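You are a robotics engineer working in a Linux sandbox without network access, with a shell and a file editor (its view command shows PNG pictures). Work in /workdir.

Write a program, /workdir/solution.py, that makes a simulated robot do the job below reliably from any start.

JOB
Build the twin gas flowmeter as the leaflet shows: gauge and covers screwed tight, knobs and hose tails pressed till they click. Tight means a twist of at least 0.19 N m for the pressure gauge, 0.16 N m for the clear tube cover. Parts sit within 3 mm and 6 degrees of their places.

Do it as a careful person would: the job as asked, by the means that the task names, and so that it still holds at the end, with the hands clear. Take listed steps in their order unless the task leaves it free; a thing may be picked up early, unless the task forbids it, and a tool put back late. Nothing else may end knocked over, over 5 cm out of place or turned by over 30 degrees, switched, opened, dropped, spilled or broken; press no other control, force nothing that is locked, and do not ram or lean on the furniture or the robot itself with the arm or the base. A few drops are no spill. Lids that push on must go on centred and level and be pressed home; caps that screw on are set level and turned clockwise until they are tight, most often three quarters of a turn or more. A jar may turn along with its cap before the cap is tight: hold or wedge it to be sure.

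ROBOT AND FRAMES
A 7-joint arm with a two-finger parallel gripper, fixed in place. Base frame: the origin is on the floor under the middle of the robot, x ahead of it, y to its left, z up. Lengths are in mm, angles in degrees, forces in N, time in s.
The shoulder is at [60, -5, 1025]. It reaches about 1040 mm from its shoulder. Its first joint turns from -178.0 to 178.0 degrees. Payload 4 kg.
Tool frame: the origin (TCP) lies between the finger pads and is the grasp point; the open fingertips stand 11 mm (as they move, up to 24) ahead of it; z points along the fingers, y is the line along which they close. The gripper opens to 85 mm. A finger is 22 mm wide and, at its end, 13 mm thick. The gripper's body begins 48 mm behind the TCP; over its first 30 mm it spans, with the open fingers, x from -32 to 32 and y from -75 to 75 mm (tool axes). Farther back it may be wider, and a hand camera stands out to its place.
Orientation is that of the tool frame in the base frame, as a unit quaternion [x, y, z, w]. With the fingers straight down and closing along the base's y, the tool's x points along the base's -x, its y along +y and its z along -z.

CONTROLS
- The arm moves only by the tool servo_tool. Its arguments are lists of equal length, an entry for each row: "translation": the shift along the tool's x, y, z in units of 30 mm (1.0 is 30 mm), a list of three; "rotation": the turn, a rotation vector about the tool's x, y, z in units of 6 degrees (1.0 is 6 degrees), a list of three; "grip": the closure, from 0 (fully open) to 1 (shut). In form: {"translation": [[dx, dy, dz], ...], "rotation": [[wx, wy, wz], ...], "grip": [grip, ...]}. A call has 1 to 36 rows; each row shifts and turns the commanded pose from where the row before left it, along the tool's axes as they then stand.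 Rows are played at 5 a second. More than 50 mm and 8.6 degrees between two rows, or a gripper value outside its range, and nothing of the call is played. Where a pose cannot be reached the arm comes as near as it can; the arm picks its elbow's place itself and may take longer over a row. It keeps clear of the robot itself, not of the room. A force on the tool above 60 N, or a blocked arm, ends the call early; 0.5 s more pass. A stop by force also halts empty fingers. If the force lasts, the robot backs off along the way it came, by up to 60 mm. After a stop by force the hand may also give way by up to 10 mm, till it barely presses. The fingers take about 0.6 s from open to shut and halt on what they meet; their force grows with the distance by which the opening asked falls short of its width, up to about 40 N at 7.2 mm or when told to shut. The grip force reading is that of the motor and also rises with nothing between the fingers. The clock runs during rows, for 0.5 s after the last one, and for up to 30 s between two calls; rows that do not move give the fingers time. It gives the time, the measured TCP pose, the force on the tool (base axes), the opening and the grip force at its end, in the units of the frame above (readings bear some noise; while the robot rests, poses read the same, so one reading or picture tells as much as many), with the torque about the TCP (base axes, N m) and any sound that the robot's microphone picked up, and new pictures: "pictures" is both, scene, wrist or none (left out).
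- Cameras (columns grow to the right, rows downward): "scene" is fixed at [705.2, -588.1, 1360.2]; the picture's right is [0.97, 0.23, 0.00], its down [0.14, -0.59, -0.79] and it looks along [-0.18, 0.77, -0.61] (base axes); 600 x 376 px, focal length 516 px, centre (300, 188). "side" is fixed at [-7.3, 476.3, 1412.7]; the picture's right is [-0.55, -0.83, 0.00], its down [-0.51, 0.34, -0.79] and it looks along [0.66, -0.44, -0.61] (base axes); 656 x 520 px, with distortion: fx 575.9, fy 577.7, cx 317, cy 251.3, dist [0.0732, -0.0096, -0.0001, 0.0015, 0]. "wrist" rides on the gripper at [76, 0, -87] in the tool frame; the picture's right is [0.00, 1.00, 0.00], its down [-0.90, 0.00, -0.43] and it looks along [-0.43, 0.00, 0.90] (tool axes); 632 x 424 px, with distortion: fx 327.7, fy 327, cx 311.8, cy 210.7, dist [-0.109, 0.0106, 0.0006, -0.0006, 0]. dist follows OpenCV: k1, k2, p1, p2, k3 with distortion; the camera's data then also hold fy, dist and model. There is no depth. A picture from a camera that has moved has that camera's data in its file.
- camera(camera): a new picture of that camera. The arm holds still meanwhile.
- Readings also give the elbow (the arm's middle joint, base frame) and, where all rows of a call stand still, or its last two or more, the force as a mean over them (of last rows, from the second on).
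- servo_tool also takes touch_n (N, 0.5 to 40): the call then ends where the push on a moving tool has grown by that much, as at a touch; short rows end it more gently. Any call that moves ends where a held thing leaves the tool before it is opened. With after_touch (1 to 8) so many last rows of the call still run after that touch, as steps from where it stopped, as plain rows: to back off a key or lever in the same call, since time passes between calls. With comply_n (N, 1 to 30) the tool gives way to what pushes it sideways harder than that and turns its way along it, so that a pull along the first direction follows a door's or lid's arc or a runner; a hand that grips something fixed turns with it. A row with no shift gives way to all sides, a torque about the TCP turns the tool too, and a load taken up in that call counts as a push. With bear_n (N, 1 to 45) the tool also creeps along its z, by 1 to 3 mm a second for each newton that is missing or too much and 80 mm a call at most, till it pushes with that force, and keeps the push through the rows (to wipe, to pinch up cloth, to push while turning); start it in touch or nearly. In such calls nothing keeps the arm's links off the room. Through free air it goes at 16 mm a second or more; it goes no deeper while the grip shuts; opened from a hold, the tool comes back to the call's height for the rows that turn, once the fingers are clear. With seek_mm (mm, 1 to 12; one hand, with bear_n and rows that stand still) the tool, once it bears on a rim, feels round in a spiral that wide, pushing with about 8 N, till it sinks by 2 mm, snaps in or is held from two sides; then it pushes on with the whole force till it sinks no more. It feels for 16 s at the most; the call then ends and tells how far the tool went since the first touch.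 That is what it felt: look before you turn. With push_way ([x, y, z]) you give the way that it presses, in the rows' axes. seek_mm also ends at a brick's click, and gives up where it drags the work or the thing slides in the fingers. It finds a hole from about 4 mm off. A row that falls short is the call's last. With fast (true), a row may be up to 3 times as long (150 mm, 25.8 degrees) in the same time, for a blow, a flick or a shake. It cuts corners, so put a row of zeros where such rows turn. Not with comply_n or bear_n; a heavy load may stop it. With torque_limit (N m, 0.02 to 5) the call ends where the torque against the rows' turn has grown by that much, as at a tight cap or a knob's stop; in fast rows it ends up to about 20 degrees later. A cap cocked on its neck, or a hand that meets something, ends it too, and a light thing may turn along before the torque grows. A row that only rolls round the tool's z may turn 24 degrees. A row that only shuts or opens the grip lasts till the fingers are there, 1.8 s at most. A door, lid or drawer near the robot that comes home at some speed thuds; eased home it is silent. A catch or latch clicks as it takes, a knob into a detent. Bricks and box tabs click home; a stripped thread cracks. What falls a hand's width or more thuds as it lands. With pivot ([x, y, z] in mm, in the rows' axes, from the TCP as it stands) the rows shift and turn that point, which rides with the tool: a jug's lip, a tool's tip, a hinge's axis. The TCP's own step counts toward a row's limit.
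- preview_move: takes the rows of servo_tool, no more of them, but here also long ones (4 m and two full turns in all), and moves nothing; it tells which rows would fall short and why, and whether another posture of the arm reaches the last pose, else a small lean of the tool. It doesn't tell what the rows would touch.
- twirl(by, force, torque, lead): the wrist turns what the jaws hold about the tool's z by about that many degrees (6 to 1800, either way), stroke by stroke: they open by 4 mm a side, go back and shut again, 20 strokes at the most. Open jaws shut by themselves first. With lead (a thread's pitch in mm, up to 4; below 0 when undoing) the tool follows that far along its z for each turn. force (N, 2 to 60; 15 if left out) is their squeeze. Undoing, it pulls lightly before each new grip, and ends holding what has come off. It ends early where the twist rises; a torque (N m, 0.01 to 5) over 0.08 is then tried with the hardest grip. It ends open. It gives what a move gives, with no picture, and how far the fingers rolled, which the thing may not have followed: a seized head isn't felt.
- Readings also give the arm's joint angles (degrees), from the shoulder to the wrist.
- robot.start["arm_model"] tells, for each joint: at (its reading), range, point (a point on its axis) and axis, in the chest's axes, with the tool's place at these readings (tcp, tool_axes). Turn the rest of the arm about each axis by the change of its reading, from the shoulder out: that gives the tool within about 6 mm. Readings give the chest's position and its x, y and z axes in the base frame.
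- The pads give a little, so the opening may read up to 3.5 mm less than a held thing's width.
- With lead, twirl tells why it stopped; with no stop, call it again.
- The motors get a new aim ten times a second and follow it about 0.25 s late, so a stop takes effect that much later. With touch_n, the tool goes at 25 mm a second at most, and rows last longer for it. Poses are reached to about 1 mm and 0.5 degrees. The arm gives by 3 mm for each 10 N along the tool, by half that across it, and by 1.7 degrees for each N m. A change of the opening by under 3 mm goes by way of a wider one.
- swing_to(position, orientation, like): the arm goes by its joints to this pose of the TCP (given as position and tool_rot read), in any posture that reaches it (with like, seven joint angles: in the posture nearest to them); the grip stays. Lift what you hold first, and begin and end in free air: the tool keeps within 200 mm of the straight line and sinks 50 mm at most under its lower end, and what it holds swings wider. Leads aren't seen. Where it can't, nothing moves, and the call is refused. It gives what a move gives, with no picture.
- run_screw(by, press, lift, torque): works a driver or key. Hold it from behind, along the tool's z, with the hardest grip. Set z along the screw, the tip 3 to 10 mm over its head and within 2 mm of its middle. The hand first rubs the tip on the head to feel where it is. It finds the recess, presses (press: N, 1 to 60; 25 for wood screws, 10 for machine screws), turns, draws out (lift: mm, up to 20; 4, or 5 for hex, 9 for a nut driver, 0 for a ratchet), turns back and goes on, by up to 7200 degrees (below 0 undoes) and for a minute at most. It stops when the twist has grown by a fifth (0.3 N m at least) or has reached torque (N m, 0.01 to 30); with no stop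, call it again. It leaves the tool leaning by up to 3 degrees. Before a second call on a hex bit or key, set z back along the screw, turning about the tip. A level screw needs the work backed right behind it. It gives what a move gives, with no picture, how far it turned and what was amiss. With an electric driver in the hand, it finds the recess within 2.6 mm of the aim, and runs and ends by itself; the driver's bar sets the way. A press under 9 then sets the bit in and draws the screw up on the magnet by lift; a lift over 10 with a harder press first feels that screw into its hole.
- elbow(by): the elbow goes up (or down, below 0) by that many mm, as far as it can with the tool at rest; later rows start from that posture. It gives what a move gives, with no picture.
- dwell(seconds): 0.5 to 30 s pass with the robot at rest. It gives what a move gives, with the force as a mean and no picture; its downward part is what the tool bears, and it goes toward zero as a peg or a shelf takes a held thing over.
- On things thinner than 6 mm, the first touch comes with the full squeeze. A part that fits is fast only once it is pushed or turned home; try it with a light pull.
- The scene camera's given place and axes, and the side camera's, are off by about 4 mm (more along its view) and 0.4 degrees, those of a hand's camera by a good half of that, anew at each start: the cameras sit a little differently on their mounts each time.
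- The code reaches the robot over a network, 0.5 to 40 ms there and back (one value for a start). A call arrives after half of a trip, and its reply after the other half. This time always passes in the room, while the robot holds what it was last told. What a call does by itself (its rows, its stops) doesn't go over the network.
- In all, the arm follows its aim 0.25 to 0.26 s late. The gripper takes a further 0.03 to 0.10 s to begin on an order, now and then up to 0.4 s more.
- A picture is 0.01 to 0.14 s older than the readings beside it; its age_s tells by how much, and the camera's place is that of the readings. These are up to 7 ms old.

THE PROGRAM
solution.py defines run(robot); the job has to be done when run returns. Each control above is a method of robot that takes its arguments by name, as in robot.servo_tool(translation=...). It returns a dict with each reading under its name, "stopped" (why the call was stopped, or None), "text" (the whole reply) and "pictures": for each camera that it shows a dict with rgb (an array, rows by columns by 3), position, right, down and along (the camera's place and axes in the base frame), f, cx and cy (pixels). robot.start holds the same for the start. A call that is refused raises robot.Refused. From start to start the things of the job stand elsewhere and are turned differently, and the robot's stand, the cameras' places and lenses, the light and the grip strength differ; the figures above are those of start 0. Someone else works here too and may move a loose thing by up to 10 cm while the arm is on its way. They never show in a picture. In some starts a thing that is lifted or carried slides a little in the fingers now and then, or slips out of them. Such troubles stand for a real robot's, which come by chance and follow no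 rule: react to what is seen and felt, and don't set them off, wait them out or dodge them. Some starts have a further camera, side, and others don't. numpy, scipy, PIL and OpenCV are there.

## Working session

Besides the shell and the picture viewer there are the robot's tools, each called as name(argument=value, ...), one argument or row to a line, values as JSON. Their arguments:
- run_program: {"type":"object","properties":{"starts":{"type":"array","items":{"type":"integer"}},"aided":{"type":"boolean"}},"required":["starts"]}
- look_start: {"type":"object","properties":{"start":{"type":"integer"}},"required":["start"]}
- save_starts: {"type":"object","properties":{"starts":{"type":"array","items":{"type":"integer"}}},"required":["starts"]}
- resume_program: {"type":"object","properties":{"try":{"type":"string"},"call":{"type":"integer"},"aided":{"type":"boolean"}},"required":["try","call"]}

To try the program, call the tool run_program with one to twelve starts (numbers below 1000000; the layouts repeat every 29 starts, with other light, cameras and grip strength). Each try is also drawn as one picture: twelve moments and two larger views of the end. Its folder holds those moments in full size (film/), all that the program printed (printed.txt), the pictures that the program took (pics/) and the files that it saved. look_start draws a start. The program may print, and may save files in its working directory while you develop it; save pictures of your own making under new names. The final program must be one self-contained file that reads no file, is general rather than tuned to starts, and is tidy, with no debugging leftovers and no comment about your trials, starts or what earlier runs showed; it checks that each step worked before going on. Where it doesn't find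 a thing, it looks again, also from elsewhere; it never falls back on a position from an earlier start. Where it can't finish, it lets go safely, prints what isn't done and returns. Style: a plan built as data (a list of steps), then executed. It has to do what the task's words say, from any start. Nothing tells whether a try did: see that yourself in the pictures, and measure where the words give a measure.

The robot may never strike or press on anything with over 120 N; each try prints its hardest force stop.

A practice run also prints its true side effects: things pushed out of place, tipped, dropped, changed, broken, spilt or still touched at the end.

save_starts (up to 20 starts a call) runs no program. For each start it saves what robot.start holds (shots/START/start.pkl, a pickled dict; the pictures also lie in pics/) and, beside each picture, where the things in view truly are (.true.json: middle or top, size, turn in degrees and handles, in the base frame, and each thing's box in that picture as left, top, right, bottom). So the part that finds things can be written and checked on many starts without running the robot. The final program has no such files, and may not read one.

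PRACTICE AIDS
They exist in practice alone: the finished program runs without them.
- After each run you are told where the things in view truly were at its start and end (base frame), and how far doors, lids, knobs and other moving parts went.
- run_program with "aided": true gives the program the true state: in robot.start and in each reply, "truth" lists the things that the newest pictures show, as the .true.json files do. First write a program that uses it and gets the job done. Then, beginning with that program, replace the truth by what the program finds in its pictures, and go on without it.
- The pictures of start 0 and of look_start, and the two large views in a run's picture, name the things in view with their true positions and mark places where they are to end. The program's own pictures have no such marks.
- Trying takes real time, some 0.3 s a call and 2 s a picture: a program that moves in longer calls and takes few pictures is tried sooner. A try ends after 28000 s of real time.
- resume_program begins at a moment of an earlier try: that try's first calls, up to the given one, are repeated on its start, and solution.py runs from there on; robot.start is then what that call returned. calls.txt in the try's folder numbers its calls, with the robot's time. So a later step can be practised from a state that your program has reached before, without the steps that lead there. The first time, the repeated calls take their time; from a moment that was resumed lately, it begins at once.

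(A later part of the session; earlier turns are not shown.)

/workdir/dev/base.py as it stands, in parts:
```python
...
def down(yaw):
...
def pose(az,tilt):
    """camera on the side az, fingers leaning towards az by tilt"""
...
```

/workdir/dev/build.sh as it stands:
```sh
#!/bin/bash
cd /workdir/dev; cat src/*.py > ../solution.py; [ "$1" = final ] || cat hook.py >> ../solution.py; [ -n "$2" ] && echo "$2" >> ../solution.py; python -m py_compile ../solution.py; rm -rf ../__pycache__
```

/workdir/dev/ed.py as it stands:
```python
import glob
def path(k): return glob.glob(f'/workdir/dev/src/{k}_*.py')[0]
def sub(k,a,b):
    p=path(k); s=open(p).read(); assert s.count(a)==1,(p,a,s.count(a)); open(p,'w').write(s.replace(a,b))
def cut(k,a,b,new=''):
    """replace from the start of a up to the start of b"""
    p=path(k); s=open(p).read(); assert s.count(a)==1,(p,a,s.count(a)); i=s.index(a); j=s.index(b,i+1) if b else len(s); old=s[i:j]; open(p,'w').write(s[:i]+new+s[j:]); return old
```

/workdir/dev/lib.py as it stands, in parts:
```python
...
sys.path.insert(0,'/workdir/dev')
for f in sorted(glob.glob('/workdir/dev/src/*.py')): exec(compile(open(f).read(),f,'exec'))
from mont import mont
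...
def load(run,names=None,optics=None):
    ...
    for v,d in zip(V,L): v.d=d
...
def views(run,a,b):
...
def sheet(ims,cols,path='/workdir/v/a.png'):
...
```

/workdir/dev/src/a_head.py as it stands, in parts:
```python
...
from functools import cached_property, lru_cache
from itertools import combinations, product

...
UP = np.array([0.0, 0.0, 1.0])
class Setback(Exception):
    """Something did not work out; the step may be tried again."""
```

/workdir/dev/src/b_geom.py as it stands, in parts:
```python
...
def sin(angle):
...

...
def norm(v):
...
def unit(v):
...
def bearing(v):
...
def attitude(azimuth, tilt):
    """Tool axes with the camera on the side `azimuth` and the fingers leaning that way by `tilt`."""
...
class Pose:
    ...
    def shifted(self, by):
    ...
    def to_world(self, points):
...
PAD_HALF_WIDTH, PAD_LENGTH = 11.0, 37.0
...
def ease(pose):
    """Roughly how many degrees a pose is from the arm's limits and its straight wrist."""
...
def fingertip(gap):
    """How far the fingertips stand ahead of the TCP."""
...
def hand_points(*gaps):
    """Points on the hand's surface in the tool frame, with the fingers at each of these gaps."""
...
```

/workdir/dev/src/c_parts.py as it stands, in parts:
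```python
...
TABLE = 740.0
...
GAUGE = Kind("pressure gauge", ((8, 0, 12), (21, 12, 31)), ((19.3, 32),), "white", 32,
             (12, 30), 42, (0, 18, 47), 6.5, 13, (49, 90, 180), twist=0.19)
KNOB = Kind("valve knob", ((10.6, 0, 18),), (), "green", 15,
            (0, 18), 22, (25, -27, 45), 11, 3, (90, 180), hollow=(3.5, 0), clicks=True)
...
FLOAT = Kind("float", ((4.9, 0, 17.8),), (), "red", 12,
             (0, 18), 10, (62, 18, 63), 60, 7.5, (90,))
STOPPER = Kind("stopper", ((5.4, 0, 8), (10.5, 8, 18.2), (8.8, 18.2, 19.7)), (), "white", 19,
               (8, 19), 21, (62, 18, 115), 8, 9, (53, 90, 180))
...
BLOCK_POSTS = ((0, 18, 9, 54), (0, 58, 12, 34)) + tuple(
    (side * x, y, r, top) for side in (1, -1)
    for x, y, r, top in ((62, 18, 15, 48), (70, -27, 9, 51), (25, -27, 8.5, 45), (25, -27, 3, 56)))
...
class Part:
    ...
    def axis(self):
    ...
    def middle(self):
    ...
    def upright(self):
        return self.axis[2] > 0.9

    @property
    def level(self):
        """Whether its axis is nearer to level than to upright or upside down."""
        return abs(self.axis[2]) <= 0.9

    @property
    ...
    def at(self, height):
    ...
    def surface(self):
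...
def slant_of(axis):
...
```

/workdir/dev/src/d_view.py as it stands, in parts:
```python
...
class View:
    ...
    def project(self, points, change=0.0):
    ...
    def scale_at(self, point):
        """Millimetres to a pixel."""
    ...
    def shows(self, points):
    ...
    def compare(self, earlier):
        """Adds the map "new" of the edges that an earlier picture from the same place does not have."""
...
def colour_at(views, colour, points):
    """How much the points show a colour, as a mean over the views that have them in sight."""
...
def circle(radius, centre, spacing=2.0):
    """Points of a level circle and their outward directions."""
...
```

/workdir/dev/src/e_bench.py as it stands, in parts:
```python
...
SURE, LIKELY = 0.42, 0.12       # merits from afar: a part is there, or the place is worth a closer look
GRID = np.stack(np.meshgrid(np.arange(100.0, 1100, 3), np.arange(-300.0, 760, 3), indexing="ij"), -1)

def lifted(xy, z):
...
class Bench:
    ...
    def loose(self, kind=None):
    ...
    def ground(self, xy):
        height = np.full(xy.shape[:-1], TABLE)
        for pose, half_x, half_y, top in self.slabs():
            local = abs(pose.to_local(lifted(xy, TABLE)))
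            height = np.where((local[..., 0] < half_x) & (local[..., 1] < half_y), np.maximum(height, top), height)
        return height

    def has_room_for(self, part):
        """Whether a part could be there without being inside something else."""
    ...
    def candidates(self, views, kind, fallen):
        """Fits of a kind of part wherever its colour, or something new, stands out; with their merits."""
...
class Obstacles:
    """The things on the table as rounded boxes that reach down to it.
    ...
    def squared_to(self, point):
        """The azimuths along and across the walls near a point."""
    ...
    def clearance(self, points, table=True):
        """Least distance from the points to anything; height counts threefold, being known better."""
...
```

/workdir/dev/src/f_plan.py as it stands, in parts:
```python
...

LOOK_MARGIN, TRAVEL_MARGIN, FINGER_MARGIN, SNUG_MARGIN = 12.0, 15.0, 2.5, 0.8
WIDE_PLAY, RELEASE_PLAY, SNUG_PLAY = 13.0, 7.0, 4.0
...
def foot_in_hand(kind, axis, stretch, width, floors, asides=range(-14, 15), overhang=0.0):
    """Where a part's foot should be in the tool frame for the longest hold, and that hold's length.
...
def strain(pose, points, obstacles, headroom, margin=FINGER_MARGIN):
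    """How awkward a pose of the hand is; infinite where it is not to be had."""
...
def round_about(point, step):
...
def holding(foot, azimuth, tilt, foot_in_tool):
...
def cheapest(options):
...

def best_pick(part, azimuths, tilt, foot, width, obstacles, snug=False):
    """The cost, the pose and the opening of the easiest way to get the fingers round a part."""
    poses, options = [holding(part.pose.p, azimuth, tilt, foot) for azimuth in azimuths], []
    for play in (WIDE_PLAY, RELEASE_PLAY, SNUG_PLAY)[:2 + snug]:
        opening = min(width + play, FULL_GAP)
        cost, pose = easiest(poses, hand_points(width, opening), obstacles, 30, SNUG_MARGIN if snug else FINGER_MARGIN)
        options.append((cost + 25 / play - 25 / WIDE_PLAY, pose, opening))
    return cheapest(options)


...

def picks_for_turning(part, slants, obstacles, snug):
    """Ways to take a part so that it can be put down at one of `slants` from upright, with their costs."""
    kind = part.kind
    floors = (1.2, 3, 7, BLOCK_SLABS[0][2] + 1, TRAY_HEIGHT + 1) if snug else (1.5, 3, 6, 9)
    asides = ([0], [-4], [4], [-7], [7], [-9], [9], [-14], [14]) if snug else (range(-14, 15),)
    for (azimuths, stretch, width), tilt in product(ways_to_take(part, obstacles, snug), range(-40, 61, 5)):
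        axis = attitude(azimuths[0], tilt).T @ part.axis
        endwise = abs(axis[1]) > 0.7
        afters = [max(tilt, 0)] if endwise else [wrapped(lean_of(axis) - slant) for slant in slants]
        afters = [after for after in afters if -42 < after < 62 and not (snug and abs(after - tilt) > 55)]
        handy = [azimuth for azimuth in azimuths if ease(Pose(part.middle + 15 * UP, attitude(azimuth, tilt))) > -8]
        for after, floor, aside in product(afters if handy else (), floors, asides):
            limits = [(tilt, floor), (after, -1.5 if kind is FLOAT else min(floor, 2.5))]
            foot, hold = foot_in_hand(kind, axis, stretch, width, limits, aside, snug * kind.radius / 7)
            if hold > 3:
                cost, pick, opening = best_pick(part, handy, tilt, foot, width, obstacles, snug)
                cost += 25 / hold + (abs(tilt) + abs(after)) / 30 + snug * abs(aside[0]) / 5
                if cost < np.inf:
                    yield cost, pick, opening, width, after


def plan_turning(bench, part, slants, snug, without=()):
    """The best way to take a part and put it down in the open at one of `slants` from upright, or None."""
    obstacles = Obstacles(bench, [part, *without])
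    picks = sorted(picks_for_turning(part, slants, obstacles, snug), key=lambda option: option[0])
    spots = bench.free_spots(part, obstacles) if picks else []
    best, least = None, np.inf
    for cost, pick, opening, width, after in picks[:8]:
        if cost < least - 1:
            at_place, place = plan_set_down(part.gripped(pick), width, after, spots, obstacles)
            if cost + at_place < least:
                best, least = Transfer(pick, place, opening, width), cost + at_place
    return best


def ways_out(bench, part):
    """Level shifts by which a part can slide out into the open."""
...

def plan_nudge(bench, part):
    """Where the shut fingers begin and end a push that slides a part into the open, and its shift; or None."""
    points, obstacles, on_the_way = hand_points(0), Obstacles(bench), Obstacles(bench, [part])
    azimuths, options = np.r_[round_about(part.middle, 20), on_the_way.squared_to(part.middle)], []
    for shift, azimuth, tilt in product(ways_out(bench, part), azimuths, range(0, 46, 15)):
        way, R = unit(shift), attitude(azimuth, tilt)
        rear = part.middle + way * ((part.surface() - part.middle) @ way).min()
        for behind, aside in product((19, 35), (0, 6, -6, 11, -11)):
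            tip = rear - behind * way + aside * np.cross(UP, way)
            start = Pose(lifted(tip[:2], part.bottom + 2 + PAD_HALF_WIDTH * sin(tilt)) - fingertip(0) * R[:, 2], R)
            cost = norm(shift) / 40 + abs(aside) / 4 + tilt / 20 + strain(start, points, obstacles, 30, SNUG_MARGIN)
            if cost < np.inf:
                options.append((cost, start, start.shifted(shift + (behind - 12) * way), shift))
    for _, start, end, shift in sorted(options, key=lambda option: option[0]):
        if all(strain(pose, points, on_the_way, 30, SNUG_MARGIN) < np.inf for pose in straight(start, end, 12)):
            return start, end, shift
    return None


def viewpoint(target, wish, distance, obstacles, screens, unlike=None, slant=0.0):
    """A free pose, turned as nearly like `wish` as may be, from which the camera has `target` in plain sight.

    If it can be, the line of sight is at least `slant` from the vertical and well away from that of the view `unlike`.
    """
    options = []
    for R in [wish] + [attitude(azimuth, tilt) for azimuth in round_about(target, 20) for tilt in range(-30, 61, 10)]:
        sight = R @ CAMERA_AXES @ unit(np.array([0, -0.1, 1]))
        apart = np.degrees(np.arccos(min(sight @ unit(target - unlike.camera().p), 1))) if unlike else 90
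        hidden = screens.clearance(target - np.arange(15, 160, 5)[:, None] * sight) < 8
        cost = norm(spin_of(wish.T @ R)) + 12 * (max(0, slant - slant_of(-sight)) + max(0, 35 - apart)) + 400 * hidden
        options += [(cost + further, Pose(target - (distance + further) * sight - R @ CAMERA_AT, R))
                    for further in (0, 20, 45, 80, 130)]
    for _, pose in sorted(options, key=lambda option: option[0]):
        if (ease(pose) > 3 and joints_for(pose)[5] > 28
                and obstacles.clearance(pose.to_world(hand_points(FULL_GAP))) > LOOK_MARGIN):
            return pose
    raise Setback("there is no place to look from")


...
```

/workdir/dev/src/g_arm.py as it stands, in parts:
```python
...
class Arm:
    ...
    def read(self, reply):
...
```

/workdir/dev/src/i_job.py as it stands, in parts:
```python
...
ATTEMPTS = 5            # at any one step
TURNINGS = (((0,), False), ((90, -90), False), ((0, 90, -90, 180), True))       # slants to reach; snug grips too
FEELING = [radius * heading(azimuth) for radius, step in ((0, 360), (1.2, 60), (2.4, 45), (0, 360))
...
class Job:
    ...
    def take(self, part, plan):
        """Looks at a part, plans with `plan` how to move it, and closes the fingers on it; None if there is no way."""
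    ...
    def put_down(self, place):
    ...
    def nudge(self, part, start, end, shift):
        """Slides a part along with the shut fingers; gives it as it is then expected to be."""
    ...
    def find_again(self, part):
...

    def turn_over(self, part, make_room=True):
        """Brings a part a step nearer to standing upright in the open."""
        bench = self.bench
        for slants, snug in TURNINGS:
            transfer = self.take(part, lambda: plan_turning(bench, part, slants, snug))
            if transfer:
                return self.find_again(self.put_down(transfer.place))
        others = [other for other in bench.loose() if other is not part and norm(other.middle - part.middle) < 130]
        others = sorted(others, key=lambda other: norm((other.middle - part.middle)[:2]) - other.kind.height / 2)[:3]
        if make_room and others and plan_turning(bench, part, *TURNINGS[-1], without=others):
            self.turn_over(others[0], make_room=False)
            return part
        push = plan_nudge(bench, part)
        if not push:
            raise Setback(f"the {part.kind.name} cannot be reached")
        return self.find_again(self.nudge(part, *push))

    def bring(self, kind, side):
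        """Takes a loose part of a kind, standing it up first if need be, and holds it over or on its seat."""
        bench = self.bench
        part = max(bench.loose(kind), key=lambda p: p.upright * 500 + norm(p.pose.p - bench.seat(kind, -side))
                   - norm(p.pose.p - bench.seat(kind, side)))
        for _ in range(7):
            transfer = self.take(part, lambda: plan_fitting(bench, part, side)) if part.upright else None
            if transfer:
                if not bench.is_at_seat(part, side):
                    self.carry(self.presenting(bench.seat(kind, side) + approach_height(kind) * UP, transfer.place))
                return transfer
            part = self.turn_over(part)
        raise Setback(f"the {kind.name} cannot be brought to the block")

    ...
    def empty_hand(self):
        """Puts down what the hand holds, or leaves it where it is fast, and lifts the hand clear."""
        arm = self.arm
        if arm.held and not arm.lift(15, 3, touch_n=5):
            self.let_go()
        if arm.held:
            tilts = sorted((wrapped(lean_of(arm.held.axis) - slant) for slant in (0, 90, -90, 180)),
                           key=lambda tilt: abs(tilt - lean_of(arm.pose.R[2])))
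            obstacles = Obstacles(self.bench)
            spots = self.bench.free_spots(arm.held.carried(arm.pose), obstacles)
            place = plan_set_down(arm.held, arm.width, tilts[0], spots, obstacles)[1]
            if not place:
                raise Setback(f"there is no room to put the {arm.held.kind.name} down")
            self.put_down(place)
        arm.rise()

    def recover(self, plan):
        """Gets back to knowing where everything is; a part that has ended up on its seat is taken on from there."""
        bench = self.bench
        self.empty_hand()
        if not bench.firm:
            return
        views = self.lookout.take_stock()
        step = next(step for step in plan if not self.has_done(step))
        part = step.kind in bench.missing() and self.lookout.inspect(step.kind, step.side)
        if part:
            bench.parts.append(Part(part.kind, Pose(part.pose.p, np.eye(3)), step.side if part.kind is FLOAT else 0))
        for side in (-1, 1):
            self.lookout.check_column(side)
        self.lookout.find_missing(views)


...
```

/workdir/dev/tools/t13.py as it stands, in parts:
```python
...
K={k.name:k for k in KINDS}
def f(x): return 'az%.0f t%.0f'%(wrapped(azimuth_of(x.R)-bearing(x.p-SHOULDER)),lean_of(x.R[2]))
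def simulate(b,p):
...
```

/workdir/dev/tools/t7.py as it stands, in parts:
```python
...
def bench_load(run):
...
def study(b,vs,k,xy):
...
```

View /workdir/v/a.png

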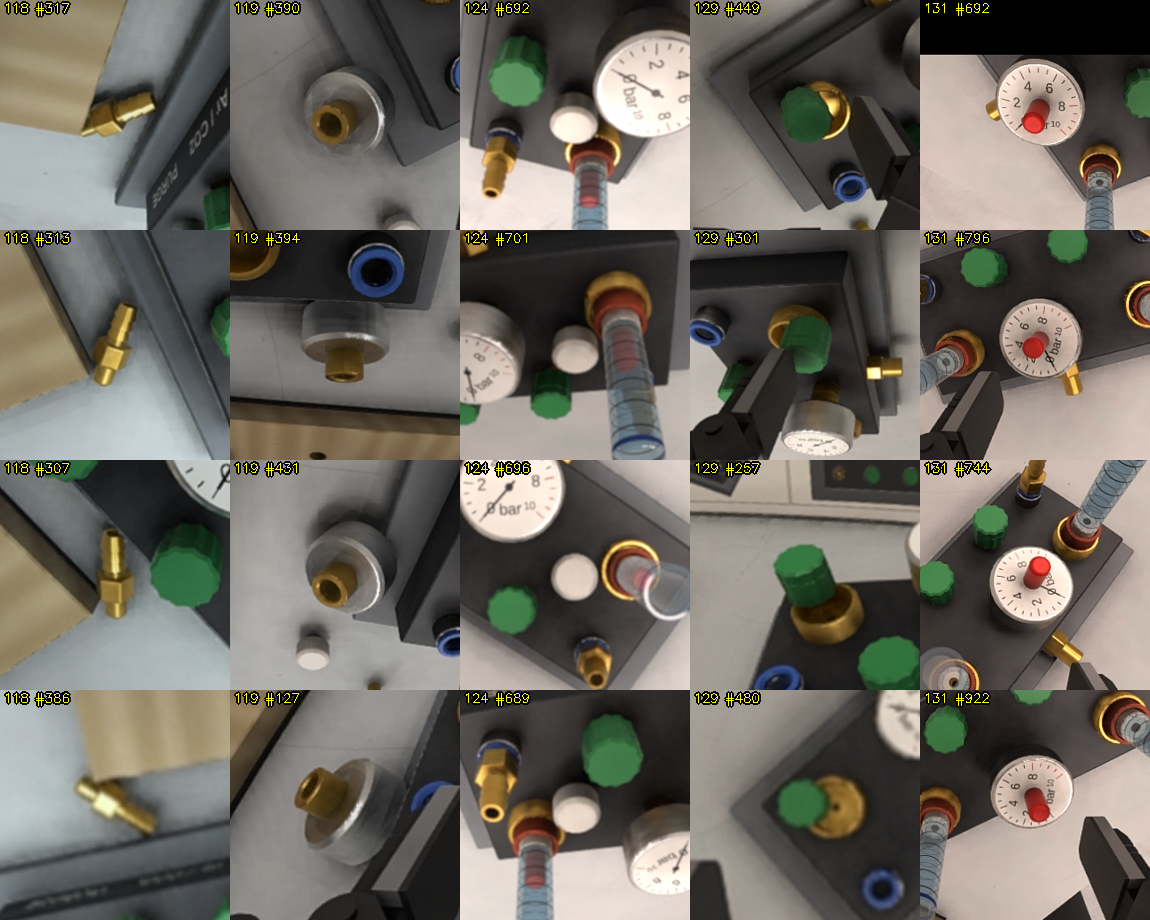

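```bash
cd /workdir; for f in runs/01[13568]_*/log.txt runs/021_*/log.txt; do if grep -q "slipped" $f; then echo "== $f"; grep -B4 "SETBACK.*slipped" $f | sed 's/  */ /g; s/ F \[.*gap/ gap/; s/q \[.*\]//; s/=> T(/ /' | cut -c1-150; fi; done
```

```text
== runs/016_start35/log.txt
 677 #378 . servo tcp [520.3 146.4 796. ] az18 gap 36.6  
 678 #379 . servo tcp [520.6 146.6 793.6] az18 gap 36.6  
 679 #380 . servo tcp [521. 146.6 793.6] az18 gap 22.5  
 679 #380 take <cup [521. 147. 770.] s0 err[ 0.6 -0.1 0.5] t0>  P[521. 147. 794.] az18 t0 > P[657. 19. 813.] az12 t0 w23+13 ) (1s)
 682 #382 /push_in/bring/carry SETBACK the seal cup slipped out of the fingers
== runs/018_start69/log.txt
 1204 #707 . servo foot [718.1 84.3 788.8] az237 gap 45.3  
 1212 #708 . servo foot [720. 82. 783.1] az137 gap 45.3  
 1213 #709 . servo foot [719.2 83.4 784.1] az137 gap 45.3  
 1214 #710 . servo foot [719.1 83.5 784.3] az137 gap 0.1  
 1214 #710 /screw_on SETBACK the tube cover slipped out of the fingers
== runs/018_start78/log.txt
 105 #70 . servo tcp [373. 255.4 796.3] az-65 gap 54.9  
 106 #71 . servo tcp [372.5 255.6 796.3] az-65 gap 42.1  
 106 #71 take <gauge [371. 258. 776.] s0 err[ 0.2 -0.2 -0.5] t0>  P[372. 256. 797.] az-65 t10 > P[673. 108. 824.] az10 t10 w42+13 [-150 150]) (5s)
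 110 #73 . servo foot [372.9 257.7 884.3] az-65 gap 0.0  stopped in row 6: the held thing left the tool; the commanded pose is 
 110 #73 /screw_on/bring/carry SETBACK the pressure gauge slipped out of the fingers
== runs/021_start105/log.txt
 939 #527 . servo tcp [389.6 289.5 774.7] az266 gap 23.9  
 941 #528 . servo tcp [389.6 289.5 774.6] az266 gap 9.8  
 941 #528 take <float [389. 289. 749.] s0 err[-0.6 -0.5 -0.1] t0>  P[389. 289. 774.] az266 t20 > P[805. 137. 889.] az10 t20 w10+13 ) (3s)
 944 #530 . servo foot [388.8 288.4 888.3] az266 gap 0.1  thud 
 944 #530 /drop_in/bring/carry SETBACK the float slipped out of the fingers
--
 1118 #630 . servo foot [381.4 451.6 832.3] az-48 gap 9.5  
 1122 #631 . servo foot [386.9 467.4 834.2] az-35 gap 9.5  
 1124 #632 . elbow foot [387.2 467.3 834.4] az-35 gap 9.5  
 1125 #633 . servo foot [388.4 469.5 764.4] az-35 gap 0.1  
 1125 #633 /drop_in/bring/turn_over/put_down/carry SETBACK the float slipped out of the fingers
== runs/021_start96/log.txt
 650 #356 . servo tcp [551.3 368.7 794.2] az52 gap 30.3  
 651 #357 . servo tcp [551. 368.9 795.1] az52 gap 22.0  
 651 #357 take <cup [557. 376. 770.] s0 err[ 0.7 -0.1 0.5] t0>  P[551. 369. 795.] az52 t40 > P[841. 223. 814.] az-35 t40 w23+7 ) (2s)
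 660 #360 . servo foot [839.7 229.5 877.1] az-31 gap 0.0  stopped in row 28: the held thing left the tool; the commanded pose is
 660 #360 /push_in/bring/carry SETBACK the seal cup slipped out of the fingers
```

```bash
cd /workdir; dev/lg 021_start96 "study <cup|SETBACK" 170 | tail -3;  dev/lg 016_start35 "study <cup|SETBACK" 170 | tail -3; dev/lg 018_start82 "study <cup|SETBACK" 170 | tail -3; grep -n -A3 "^358 " runs/021_start96/calls.txt; for s in 118 119 124 128 129 131; do echo == $s; dev/lg 022_start$s "study|plan_turning|SETBACK" 150 | tail -n 22 | head -7; done
```

```text
 660 #360 /push_in/bring/carry SETBACK the seal cup slipped out of the fingers
 784 #416 study <cup [774. 295. 750.] s0 err[0.9 -0. -0.5] t0> => <cup [773. 295. 750.] s0 err[0.2 0.1 -0.5] t0> m1.03 (1s)
 682 #382 /push_in/bring/carry SETBACK the seal cup slipped out of the fingers
 737 #421 study <cup [518. 146. 770.] s0 err[-0.1 -0.5 0.5] t0> => <cup [519. 147. 770.] s0 err[0.7 -0.3 0.5] t0> m0.75 (1s)
 860 #476 /drop_in/bring/take/sight SETBACK the float is no longer where it was
358:358 652.3 s servo_tool
359-359 654.2 s servo_tool
360-360 660.3 s servo_tool
361-361 661.5 s servo_tool
== 118
 94 #63 study <stopper [267. 374. 750.] s0 err[-0.4 0.1 -0.1] t0> => <stopper [267. 374. 750.] s0 err[-0.4 0.1 -0.1] t0> m0.60 (1s)
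 112 #72 study <stopper [507. 575. 750.] s0 err[-0.2 0.1 -0.1] t0> => <stopper [507. 575. 750.] s0 err[0.4 0.2 -0.1] t0> m0.62 (1s)
 135 #83 study <float [702. 347. 749.] s0 err[-1.7 0.1 -0.1] t0> => <float [703. 348. 749.] s0 err[-0.7 0.6 -0.1] t0> m0.71 (1s)
 148 #91 study <float [354. 279. 749.] s0 err[1.6 0.3 -0.1] t0> => <float [353. 279. 749.] s0 err[1. 0.3 -0.1] t0> m0.48
 450 #277 /push_in/bring SETBACK the hose tail slipped out of the fingers
 507 #317 study <tail [516. 189. 748.] s89 err[-0. 0.2 1.] t90> => <tail [516. 190. 748.] s90 err[0. 0.8 0.6] t90> m0.45 (1s)
 507 #317 plan_turning <tail [516. 190. 748.] s90 err[0. 0.8 0.6] t90> [0] False
== 119
 104 #61 study <tube [551. 484. 784.] s0 err[0.2 -0.1 0.] t0> => <tube [552. 484. 784.] s0 err[0.7 0.5 0.] t0> m0.49 (2s)
 119 #68 study <stopper [585. 175. 750.] s0 err[0.2 0.4 -0.1] t0> => <stopper [586. 176. 750.] s0 err[0.9 1. -0.1] t0> m0.57 (1s)
 128 #75 study <stopper [429. 260. 750.] s0 err[-0.1 -0.3 -0.1] t0> => <stopper [429. 260. 750.] s0 err[0.4 -0.1 -0.1] t0> m0.58 (1s)
 159 #90 /screw_on/bring SETBACK the pressure gauge slipped out of the fingers
 249 #137 study <float [937. 213. 749.] s0 err[-2. -0.6 -0.1] t180> => <float [939. 214. 749.] s0 err[-0.3 0.2 -0.1] t180> m0.52 (1s)
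 266 #145 study <gauge [633. 231. 767.] s180 err[-2.1 2.3 3.7] t152> m0.23 (2s)
 323 #182 study <gauge [628. 231. 767.] s0 err[-7.1 1.6 3.7] t152> m0.22 (2s)
== 124
 761 #472 study <tube [557. 155. 748.] s90 err[-0.5 1.3 -0.2] t90> => <tube [555. 152. 746.] s89 err[-2.2 -2.4 -1.5] t90> m0.40 (1s)
 761 #472 plan_turning <tube [555. 152. 746.] s89 err[-2.2 -2.4 -1.5] t90> [0] False => T(P[537. 131. 770.] az228 t-30 > P[566. 207. 808.] az115 t59 w
 771 #476 plan_turning <tube [555. 152. 747.] s90 err[-2.3 -2.1 -1.5] t90> [0] False => T(P[548. 144. 767.] az228 t-40 > P[579. 200. 790.] az-86 t50 w
 829 #503 study <tube [580. 179. 783.] s0 err[-0.3 -1.5 3.] t0> => <tube [580. 181. 780.] s0 err[-0.1 0. 0.] t0> m0.43 (1s)
 1051 #647 /push_in/bring SETBACK the stopper slipped out of the fingers
 1119 #701 study <stopper [625. 11. 788.] s0 err[-0.7 0.1 -1.4] t0> => <stopper [626. 12. 788.] s0 err[-0.4 0.5 -1.4] t0> m0.57 (1s)
 1119 #701 plan_turning <stopper [626. 12. 788.] s0 err[-0.4 0.5 -1.4] t0> [0] False (8s)
== 128
 1367 #761 /push_in/bring SETBACK the stopper slipped out of the fingers
 1482 #826 study <stopper [212. 260. 750.] s57 err[-515.4 268.3 -114.8] t0> m0.10 (1s)
 1500 #835 study <stopper [776. -192. 761.] s0 err[49.2 -183.6 -103.9] t0> m0.00 (1s)
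 1523 #847 study <stopper [821. -161. 762.] s91 err[93.9 -153.1 -103.3] t0> m0.08 (1s)
 1567 #878 /recover/find_missing SETBACK not in sight: stopper
 1689 #944 study <stopper [148. 324. 750.] s55 err[-578.7 331.6 -114.8] t0> m0.03 (1s)
 1699 #951 study <stopper [207. 264. 750.] s57 err[-520. 272.4 -114.8] t0> m0.03 (1s)
== 129
 80 #53 study <tail [629. 420. 760.] s0 err[-0. 0.7 0.5] t0> => <tail [629. 419. 760.] s0 err[0.2 -0.5 0.5] t0> m0.57 (1s)
 93 #61 study <stopper [460. 150. 750.] s0 err[-0.1 -0. -0.1] t0> => <stopper [460. 150. 750.] s0 err[-0.2 -0.1 -0.1] t0> m0.57 (1s)
 102 #69 study <stopper [315. 362. 750.] s0 err[0.5 -0.1 -0.1] t0> => <stopper [316. 362. 750.] s0 err[0.5 0.1 -0.1] t0> m0.60 (1s)
 412 #226 /push_in/bring SETBACK the valve knob slipped out of the fingers
 536 #301 study <knob [771. 219. 749.] s0 err[27.8 32.7 -49.] t0> m0.00 (1s)
 536 #301 /recover/find_missing SETBACK not in sight: valve knob
 661 #377 study <knob [764. 212. 762.] s88 err[20.7 25.6 -36.3] t0> m0.00 (1s)
== 131
 338 #190 study <gauge [557. 130. 756.] s0 err[-0.2 -0.6 -0.1] t0> => <gauge [557. 130. 756.] s0 err[0.3 -0.6 -0.5] t0> m0.58 (1s)
 532 #289 /push_in/bring SETBACK the valve knob slipped out of the fingers
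 601 #331 study <knob [641. 282. 749.] s0 err[-0.7 -0.1 0.] t180> => <knob [642. 282. 749.] s180 err[-0.1 0.1 0.] t180> m0.75 (1s)
 655 #366 plan_turning <knob [642. 282. 749.] s180 err[-0.1 0.1 0.] t180> [0] False
 655 #366 plan_turning <knob [642. 282. 749.] s180 err[-0.1 0.1 0.] t180> [90 -90] False => T(P[630. 290. 770.] az146 t-30 > P[556. 111. 765.] az90 t6
 659 #369 plan_turning <knob [641. 282. 749.] s180 err[-0.8 0.4 0.] t180> [90 -90] False => T(P[629. 290. 770.] az146 t-30 > P[556. 111. 765.] az90 t6
 698 #393 study <knob [557. 132. 752.] s90 err[0.5 0.6 0.6] t88> => <knob [556. 131. 750.] s92 err[0.1 -0.5 -0.9] t88> m0.86 (1s)
```

```bash
cd /tmp; cat t14.py; cat t13.py; cat fall.py | head -20
```

```text
from t13 import *
rng=np.random.default_rng(int(sys.argv[1])); runs=['013_start4','013_start5','013_start7','013_start9','013_start18','013_start25','012_start0']
for i in range(int(sys.argv[2])):
    run=runs[rng.integers(7)]; b=bench_load(run); k=KINDS[(i+int(sys.argv[1])*4)%8]; idx=KINDS.index(k)
    for j,kk in enumerate(KINDS[:idx]):
        for p,side in zip(b.loose(kk),(1,-1)): p.side=side; p.pose=Pose(b.seat(kk,side),np.eye(3))
    b.parts.remove(b.loose(k)[0]); ob=Obstacles(b)
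    while 1:
        slant=rng.choice([0,90,90,90]) if k is not GAUGE else rng.choice([0,49,180]); wall=rng.choice(['tray','block','top'],p=[.45,.35,.2])
        P,hx,hy=(b.tray,*TRAY_HALVES) if wall=='tray' else (b.block,*BLOCK_SLABS[wall=='top'][:2]) if wall=='top' else (b.block,*BLOCK_SLABS[0][:2])
        a=rng.choice(4); n=turn('z',90*a)[:,0]; t=np.cross(UP,n); ax=heading(bearing(P.R@t)+rng.choice([0,180])+rng.choice([0,0,rng.uniform(-90,90)]),90-slant)
        c=P.to_world((n+t*rng.uniform(-.9,.9))*[hx,hy,0]); out=P.R@n; g=TABLE
        if wall=='top': c=P.to_world(rng.uniform(-.9,.9,3)*[hx,hy,0]); g=TABLE+37.8; out=0*out
        for d in np.arange(0,70,.5):
            part=Part(k,resting(k,ax,(c+d*out)[:2],g,k.height/2))
            if ob.clearance(part.surface()+.3*UP,False)>.2: break
        else: continue
        if norm((part.middle-SHOULDER)[:2])<900: break
    b.parts.append(part); t0=time.time()
    print(run[9:],k.name[-5:],slant,wall,'par%.0f'%abs(100*ax@(P.R@t)),'r%.0f'%norm((part.middle-SHOULDER)[:2]),simulate(b,part),'%.0fs'%(time.time()-t0),flush=True)
from t7 import *
K={k.name:k for k in KINDS}
def f(x): return 'az%.0f t%.0f'%(wrapped(azimuth_of(x.R)-bearing(x.p-SHOULDER)),lean_of(x.R[2]))
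def simulate(b,p):
    o=[]
    for n in range(6):
        if p.upright and (plan_fitting(b,p,1) or plan_fitting(b,p,-1)): return ' '.join(o+['OK'])
        for i,(sl,snug) in enumerate(TURNINGS):
            tr=plan_turning(b,p,sl,snug)
            if tr: break
        else:
            others=sorted([q for q in b.loose() if q is not p and norm(q.middle-p.middle)<130],key=lambda q:norm((q.middle-p.middle)[:2])-q.kind.height/2)[:3]
            if others and plan_turning(b,p,*TURNINGS[-1],without=others): b.parts.remove(others[0]); o.append('room'); continue
            push=plan_nudge(b,p)
            if not push: return ' '.join(o+['FAIL ways=%d'%len(list(ways_out(b,p)))])
            o.append('[nudge %s %.0f]'%(f(push[0]),norm(push[2]))); p.pose=p.pose.shifted(push[2]); continue
        q=p.gripped(tr.pick).carried(tr.place); p.pose=resting(p.kind,q.axis,q.middle[:2],TABLE,p.kind.height/2)
        o.append('[%d %s>%s w%.0f+%.0f s%.0f%s]'%(i,f(tr.pick),f(tr.place),tr.width,tr.opening-tr.width,slant_of(q.axis),' drop%.1f'%(q.bottom-TABLE) if q.bottom>TABLE+.3 else ''))
    return ' '.join(o+['LOOP'])
if __name__=='__main__':
  for s,n,c,p,R in pickle.load(open('/tmp/fallen.pkl','rb'))[int(sys.argv[1])::2]:
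    b=bench_load('014_start%d'%s); part=Part(K[n],Pose(p,R)); t0=time.time()
    if s==3 or part.upright: continue
    b.parts=[q for q in b.parts if q.kind is not part.kind and norm((q.middle-part.middle)[:2])>q.kind.radius+part.kind.radius]+[part]
    print(s,n[-5:],'%.0f'%slant_of(part.axis),'room %.0f'%Obstacles(b,[part]).clearance(part.surface(),False),simulate(b,part),'%.0fs'%(time.time()-t0),flush=True)
import sys,re; sys.path.insert(0,'/workdir/dev')
from lib import *
def fallen(runs=(1,2,3,10,11)):
    for s in runs:
        run='014_start%d'%s; V=views(run,0,9999); F=[]
        for l in open(f'/workdir/runs/{run}/log.txt'):
            m=re.search(r'FELL (.*) \[(.*)\] tilt (\d+) yaw (\S+)',l)
            if m:
                c=np.array(m[2].split(),float)
                if c[2]>700: F.append(([k for k in KINDS if k.name==m[1]][0],c,int(m[3]),float(m[4])))
        for i,(k,c,t,y) in enumerate(F):
            vs=[v for v in V if v.d['name'].startswith('/fallen%d'%i)]
            if vs and any(norm(c-x['centre'])<3 for x in vs[0].d['truth']): yield s,k,c,t,y,vs,V
if __name__=='__main__':
    ims=[]
    for s,k,c,t,y,vs,V in fallen():
        if t>20 and k is not TAIL or k is TUBE and c[2]>790 or (k is TAIL and c[2]>750):
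            for v in (vs+vs+vs)[:3]: ims.append(label(crop(v,c,max(k.height*.65,20),140),'%d %s t%d'%(s,k.name[-5:],t)))
    sheet(ims,9)
```

```bash
cd /tmp; cat > t28.py <<'E'
from t13 import *
import os
def case(s):
    fn=f'/tmp/case{s}.pkl'; run='022_start%d'%s; b=bench_load(run)
    if not os.path.exists(fn): pickle.dump(pickle.load(open(f'/workdir/runs/{run}/log.pkl','rb'))[-1]['parts'],open(fn,'wb'))
    b.parts=[Part(K[n],Pose(p,R),sd) for n,p,R,sd in pickle.load(open(fn,'rb'))]; return b
if __name__=='__main__':
  for s,c in ((118,[516,189,747]),(124,[626,11,789])):
    b=case(s); p=min(b.parts,key=lambda p:norm(p.middle-c)); print(s,p.kind.name,p.middle,p.axis,'ways',[(round(bearing(w)),round(norm(w))) for w in ways_out(b,p)])
    ob=Obstacles(b,[p]); r,lo,hi=p.kind.bulk; best=[]
    for az,tilt in product(range(0,360,5),range(-40,61,10)):
        R=attitude(az,tilt); ax=R.T@p.axis
        if abs(ax[1])>.1: continue
        for aside in (0,-4,4,-7,7,-9,9,-12,12):
            foot,hold=foot_in_hand(p.kind,unit(ax*[1,0,1]),(lo,hi),2*r,[(tilt,1.2 if s==118 else 9)],[aside],1)
            P=holding(p.pose.p,az,tilt,foot)
            if hold>3 and ease(P)>0: best.append((round(ob.clearance(P.to_world(hand_points(2*r,2*r+4))),1),az,tilt,aside,round(hold,1)))
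    print(sorted(best)[::-1][:8])
E
python t28.py
```

```text
118 hose tail [516.04 189.8  747.64] [ 1.    0.05 -0.  ] ways [(180, 70), (-150, 60)]
[(np.float64(-7.5), 180, 0, 7, np.float64(7.0)), (np.float64(-7.5), 0, 0, -7, np.float64(7.0)), (np.float64(-7.7), 180, -30, 9, np.float64(5.0)), (np.float64(-7.7), 0, 30, -9, np.float64(5.0)), (np.float64(-7.7), 0, -10, -7, np.float64(7.0)), (np.float64(-8.0), 180, -10, 7, np.float64(7.0)), (np.float64(-8.0), 0, 10, -7, np.float64(7.0)), (np.float64(-8.1), 180, 0, 4, np.float64(9.5))]
124 stopper [625.59  11.54 787.65] [0. 0. 1.] ways []
[(np.float64(-0.8), 260, 10, -4, np.float64(7.9)), (np.float64(-0.8), 80, -10, 4, np.float64(7.9)), (np.float64(-1.1), 275, 10, -9, np.float64(4.6)), (np.float64(-1.1), 270, -30, 0, np.float64(3.1)), (np.float64(-1.1), 255, 10, -4, np.float64(7.9)), (np.float64(-1.1), 95, -10, 9, np.float64(4.6)), (np.float64(-1.1), 90, 30, 0, np.float64(3.1)), (np.float64(-1.1), 75, -10, 4, np.float64(7.9))]
```

```bash
cd /workdir/dev; cp -r src src_v2; cat > /tmp/e5.py <<'E'
import sys; sys.path.insert(0,'/workdir/dev')
from ed import *
cut('f','def plan_nudge(','def viewpoint(','''def plan_nudge(bench, part):
    """Where the shut fingers begin and end a push that slides a part towards the open, and its shift; or None."""
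    points, obstacles, on_the_way = hand_points(0), Obstacles(bench), Obstacles(bench, [part])
    azimuths, options = np.r_[round_about(part.middle, 20), on_the_way.squared_to(part.middle)], []
    for shift, azimuth, tilt in product(ways_out(bench, part), azimuths, range(0, 46, 15)):
        way, R = unit(shift), attitude(azimuth, tilt)
        rear = part.middle + way * ((part.surface() - part.middle) @ way).min()
        for behind, aside in product((19, 35), (0, 6, -6, 11, -11)):
            tip = rear - behind * way + aside * np.cross(UP, way)
            start = Pose(lifted(tip[:2], part.bottom + 2 + PAD_HALF_WIDTH * sin(tilt)) - fingertip(0) * R[:, 2], R)
            cost = norm(shift) / 40 + abs(aside) / 4 + tilt / 20 + strain(start, points, obstacles, 30, SNUG_MARGIN)
            if cost < np.inf:
                pushes = list(takewhile(lambda push: strain(start.shifted((behind - 12 + push) * way), points,
                                                            on_the_way, 30, SNUG_MARGIN) < np.inf,
                                        np.arange(0, norm(shift) + 1, 10)))
                if len(pushes) > 1:
                    options.append((cost + (norm(shift) - pushes[-1]) / 3, start,
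                                    start.shifted((behind - 12 + pushes[-1]) * way), pushes[-1] * way))
    return cheapest(options)[1:] if options else None


''')
sub('a','combinations, product','combinations, product, takewhile')
E
python /tmp/e5.py; cd /tmp; cat > t29.py <<'E'
from t28 import *
for s,c in ((118,[516,189,747]),(124,[626,11,789])):
    b=case(s); p=min(b.parts,key=lambda p:norm(p.middle-c)); t0=time.time(); print(s,simulate(b,p),time.time()-t0)
b=case(118); p=min(b.parts,key=lambda p:norm(p.middle-[516,189,747]))
print(b.tray.to_world([[a*130,c*135,0] for a in(1,-1) for c in (1,-1)]).round(), b.block.to_world([[a*110,c*60,0] for a in(1,-1) for c in (1,-1)]).round())
E
python t29.py
```

```text
118 [nudge az-65 t0 10] [nudge az112 t0 10] [nudge az113 t0 20] [1 az-19 t0>az0 t0 w16+13 s90] [0 az0 t-30>az-92 t60 w16+13 s0] OK 43.76289772987366
124 FAIL ways=0 103.551913022995
[[489. 571. 740.]
 [683. 383. 740.]
 [308. 384. 740.]
 [502. 196. 740.]] [[564.  34. 740.]
 [474. 113. 740.]
 [710. 199. 740.]
 [619. 278. 740.]]
```

```bash
cd /workdir/dev; grep -n "\.level\b\|snug" src/*.py | grep -v "^src/f.*def \|level =" | cut -c1-170; cat > /tmp/e6.py <<'E'
import sys,re,glob; sys.path.insert(0,'/workdir/dev')
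from ed import *
for p in glob.glob('/workdir/dev/src/*.py'):
    s=open(p).read(); open(p,'w').write(re.sub(r'(part|rest)\.level\b',r'\1.slanting',s))
sub('c','''        return self.axis[2] > 0.9

    @property
    def level(self):
        """Whether its axis is nearer to level than to upright or upside down."""
        return abs(self.axis[2]) <= 0.9
''','''        return self.axis[2] > 0.99

    @property
    def slanting(self):
        """Whether it lies or leans, being neither upright nor upside down."""
        return abs(self.axis[2]) <= 0.99
''')
sub('c','(49, 90, 180), twist=0.19','(25, 49, 90, 125, 155, 180), twist=0.19')
sub('e','np.arange(-300.0, 760, 3)','np.arange(-480.0, 760, 3)')
sub('e','''        height = np.full(xy.shape[:-1], TABLE)
''','''        """The height of whatever is wide enough for a part to rest on."""
        height = np.full(xy.shape[:-1], TABLE)
        perches = [(self.block.to_world([x, y, 0]), r, TABLE + top) for x, y, r, top in BLOCK_POSTS] + [
            (part.middle, part.kind.radius, part.at(part.kind.height)[2]) for part in self.parts if part.upright]
        for centre, radius, top in perches:
            if radius >= 15:
                height = np.where(norm(xy - centre[:2]) < radius, np.maximum(height, top), height)
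''')
sub('f','FINGER_MARGIN, SNUG_MARGIN = 12.0, 15.0, 2.5, 0.8','FINGER_MARGIN, SNUG_MARGIN, BRUSHING_MARGIN = 12.0, 15.0, 2.5, 0.8, -1.5')
sub('f','width, obstacles, snug=False):','width, obstacles, margin=FINGER_MARGIN):')
sub('f','SNUG_PLAY)[:2 + snug]:','SNUG_PLAY)[:2 + (margin < FINGER_MARGIN)]:')
sub('f','obstacles, 30, SNUG_MARGIN if snug else FINGER_MARGIN)','obstacles, 30, margin)')
sub('f','def picks_for_turning(part, slants, obstacles, snug):','def picks_for_turning(part, slants, obstacles, margin):')
sub('f','''with their costs."""
    kind = part.kind
''','''with their costs."""
    kind, snug = part.kind, margin < FINGER_MARGIN
''')
sub('f','foot, width, obstacles, snug)','foot, width, obstacles, margin)')
sub('f','def plan_turning(bench, part, slants, snug, without=()):','def plan_turning(bench, part, slants, margin, without=()):')
sub('f','picks_for_turning(part, slants, obstacles, snug)','picks_for_turning(part, slants, obstacles, margin)')
sub('i','TURNINGS = (((0,), False), ((90, -90), False), ((0, 90, -90, 180), True))       # slants to reach; snug grips too','''ANY_SLANT = (0, 90, -90, 180)
TURNINGS = (((0,), FINGER_MARGIN), ((90, -90), FINGER_MARGIN), (ANY_SLANT, SNUG_MARGIN))    # slants to reach; room''')
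cut('i','    def turn_over(','    def bring(','''    def set_out(self, part, slants, margin):
        """Moves a part into the open so that it rests at one of `slants`; None if there is no way."""
        transfer = self.take(part, lambda: plan_turning(self.bench, part, slants, margin))
        return transfer and self.find_again(self.put_down(transfer.place))

    def turn_over(self, part, make_room=True):
        """Brings a part a step nearer to standing upright in the open; gives it as it then rests."""
        bench = self.bench
        for turning in TURNINGS:
            if moved := self.set_out(part, *turning):
                return moved
        others = [other for other in bench.loose() if other is not part and norm(other.middle - part.middle) < 130]
        others = sorted(others, key=lambda other: norm((other.middle - part.middle)[:2]) - other.kind.height / 2)[:3]
        if make_room and others and plan_turning(bench, part, *TURNINGS[-1], without=others):
            self.turn_over(others[0], make_room=False)
            return part
        if push := plan_nudge(bench, part):
            return self.find_again(self.nudge(part, *push))
        if moved := self.set_out(part, ANY_SLANT, BRUSHING_MARGIN):
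            return moved
        raise Setback(f"the {part.kind.name} cannot be reached")

''')
sub('i','for _ in range(7):','for _ in range(9):')
sub('i','for slant in (0, 90, -90, 180)),','for slant in ANY_SLANT),')
E
python /tmp/e6.py; ./build.sh dev; cd /tmp; sed -i 's/\.level\b/.slanting/' t7.py; python - <<'E'
s=open('/tmp/t13.py').read()
s=s.replace("if not push: return ' '.join(o+['FAIL ways=%d'%len(list(ways_out(b,p)))])\n            o.append('[nudge %s %.0f]'%(f(push[0]),norm(push[2]))); p.pose=p.pose.shifted(push[2]); continue",
"if push: o.append('[nudge %s %.0f]'%(f(push[0]),norm(push[2]))); p.pose=p.pose.shifted(push[2]); continue\n            tr=plan_turning(b,p,ANY_SLANT,BRUSHING_MARGIN); i=3\n            if not tr: return ' '.join(o+['FAIL ways=%d'%len(list(ways_out(b,p)))])").replace('range(6)','range(9)')
open('/tmp/t13.py','w').write(s)
E
cat > t30.py <<'E'
from t28 import *
for s,k,c in ((119,GAUGE,[635,229,763]),(129,KNOB,[743,186,798]),(131,FLOAT,[686,121,828]),(128,STOPPER,[934,-414,750])):
    b=case(s); V=views('022_start%d'%s,0,9999); first=V[:10]; new=[v for v in V if v.d['name'].endswith('take_stock')][-10:]; wide=[v for v in V if v.d['name'].endswith('find_missing')][-13:]
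    for v,e in zip(new,first): v.compare(e)
    for W,fallen in product((new,wide),(False,True)):
        t0=time.time(); C=sorted(b.candidates(W,k,fallen),key=lambda x:-x[1])[:3]
        print(s,len(W),fallen,[(p.middle.round().tolist(),round(slant_of(p.axis)),round(float(m),2),bool(b.has_room_for(p))) for p,m in C],'%.0fs'%(time.time()-t0))
        if C and norm(C[0][0].middle-c)<8: part=C[0][0]; break
    else: continue
    near=sorted([v for v in V if v.d['n']>new[0].d['n']-200 and v.shows(np.array(c)) and v.scale_at(np.array(c))<.75 and any(norm(np.subtract(t['centre'],c))<3 for t in v.d['truth'])],key=lambda v:v.scale_at(np.array(c)))[:2]
    if near:
        fits,free=study(b,near,k,part.middle[:2]); print('  study',[(p.middle.round().tolist(),round(slant_of(p.axis)),round(float(m),2)) for p,m in fits[:3]+free])
    b.parts.append(part); print('  ',simulate(b,part))
E
python t30.py & python t29.py; wait
```

```text
src/e_bench.py:98:    freedom = (5, 5, *lie, 10) if part.level else (5, 5, 0, 0, 0, 0)
src/e_bench.py:116:    if kind is TUBE and part.level:
src/e_bench.py:237:            ways = (part, part.flipped()) if part.level and (kind.hollow or kind is TUBE) else (part,)
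src/e_bench.py:294:            if part.level:
src/f_plan.py:84:    for play in (WIDE_PLAY, RELEASE_PLAY, SNUG_PLAY)[:2 + snug]:
src/f_plan.py:86:        cost, pose = easiest(poses, hand_points(width, opening), obstacles, 30, SNUG_MARGIN if snug else FINGER_MARGIN)
src/f_plan.py:146:            if not rest.level or can_be_stood_up(rest, obstacles):
src/f_plan.py:161:    if not part.level:
src/f_plan.py:172:    floors = (1.2, 3, 7, BLOCK_SLABS[0][2] + 1, TRAY_HEIGHT + 1) if snug else (1.5, 3, 6, 9)
src/f_plan.py:173:    asides = ([0], [-4], [4], [-7], [7], [-9], [9], [-14], [14]) if snug else (range(-14, 15),)
src/f_plan.py:174:    for (azimuths, stretch, width), tilt in product(ways_to_take(part, obstacles, snug), range(-40, 61, 5)):
src/f_plan.py:178:        afters = [after for after in afters if -42 < after < 62 and not (snug and abs(after - tilt) > 55)]
src/f_plan.py:182:            foot, hold = foot_in_hand(kind, axis, stretch, width, limits, aside, snug * kind.radius / 7)
src/f_plan.py:184:                cost, pick, opening = best_pick(part, handy, tilt, foot, width, obstacles, snug)
src/f_plan.py:185:                cost += 25 / hold + (abs(tilt) + abs(after)) / 30 + snug * abs(aside[0]) / 5
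src/f_plan.py:193:    picks = sorted(picks_for_turning(part, slants, obstacles, snug), key=lambda option: option[0])
src/h_eye.py:131:        leaning = [settle(views, part, loose=True) for part, _ in fits[:3] if part.level]
src/i_job.py:5:TURNINGS = (((0,), False), ((90, -90), False), ((0, 90, -90, 180), True))       # slants to reach; snug grips too
src/i_job.py:83:        for slants, snug in TURNINGS:
src/i_job.py:84:            transfer = self.take(part, lambda: plan_turning(bench, part, slants, snug))
119 10 False [([632.0, 153.0, 756.0], 0, 0.04, True), ([345.0, 291.0, 756.0], 0, 0.04, True), ([829.0, 98.0, 767.0], 0, 0.03, True)] 1s
119 10 True [([635.0, 229.0, 763.0], 155, 0.56, True), ([635.0, 229.0, 763.0], 155, 0.56, True), ([718.0, 217.0, 768.0], 29, 0.28, False)] 19s
  study [([635.0, 229.0, 762.0], 155, 0.42), ([639.0, 228.0, 774.0], 158, 0.25), ([633.0, 231.0, 756.0], 180, 0.23), ([635.0, 229.0, 762.0], 154, 0.45), ([639.0, 228.0, 773.0], 157, 0.25)]
   [1 az-68 t-25>az76 t40 w42+7 s90] [0 az74 t-40>az-91 t50 w42+13 s0] OK
129 10 False [([745.0, 186.0, 797.0], 0, 0.8, True)] 0s
  study [([743.0, 186.0, 797.0], 0, 0.68), ([743.0, 186.0, 797.0], 180, 0.46), ([741.0, 184.0, 787.0], 0, 0.37)]
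   OK
131 10 False [([686.0, 121.0, 827.0], 0, 0.6, True), ([707.0, 95.0, 787.0], 0, 0.16, True), ([707.0, 60.0, 787.0], 0, 0.1, False)] 0s
  study [([686.0, 121.0, 827.0], 0, 0.59), ([686.0, 121.0, 823.0], 90, 0.27), ([686.0, 120.0, 821.0], 95, 0.3)]
   OK
128 10 False [([733.0, -59.0, 828.0], 0, 0.16, True), ([793.0, -179.0, 750.0], 0, 0.09, True), ([825.0, -167.0, 750.0], 0, 0.06, True)] 1s
128 10 True [([206.0, 265.0, 750.0], 57, 0.26, True), ([776.0, -199.0, 750.0], 0, 0.17, True), ([733.0, -59.0, 828.0], 0, 0.16, True)] 5s
128 13 False [([745.0, -72.0, 828.0], 0, 0.08, True), ([743.0, -60.0, 828.0], 0, 0.06, True), ([211.0, 261.0, 750.0], 0, 0.04, True)] 1s
128 13 True [([735.0, -60.0, 788.0], 0, 0.14, False), ([757.0, -74.0, 788.0], 52, 0.13, False), ([617.0, 309.0, 750.0], 52, 0.09, True)] 3s
118 [nudge az-65 t0 10] [nudge az112 t0 10] [nudge az113 t0 20] [1 az-19 t0>az15 t0 w16+13 s90] [0 az15 t-30>az-77 t60 w16+13 s0] OK 44.821298360824585
124 [3 az80 t0>az0 t0 w21+7 s0] OK 187.72598385810852
[[489. 571. 740.]
 [683. 383. 740.]
 [308. 384. 740.]
 [502. 196. 740.]] [[564.  34. 740.]
 [474. 113. 740.]
 [710. 199. 740.]
 [619. 278. 740.]]
```

```bash
cd /tmp; cat > t31.py <<'E'
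from t28 import *
c=np.array([934,-414,750.]); V=views('022_start128',0,9999); new=[v for v in V if v.d['name'].endswith('take_stock')][-10:]; wide=[v for v in V if v.d['name'].endswith('find_missing')][-13:]
W=[v for v in new+wide if v.shows(c)]; print([(v.d['n'],v.project(c).round()) for v in W], colour_at(W,'white',c[None]+9*UP))
ims=[]
for v in W[:4]:
    im=v.rgb[...,::-1].copy(); cv2.circle(im,tuple(v.project(c).round().astype(int).tolist()),16,(0,0,255),1); ims.append(im)
sheet(ims,2)
E
python t31.py
```

```text
[(1237, array([379.,  86.])), (1239, array([584., 142.]))] [0.74]
```

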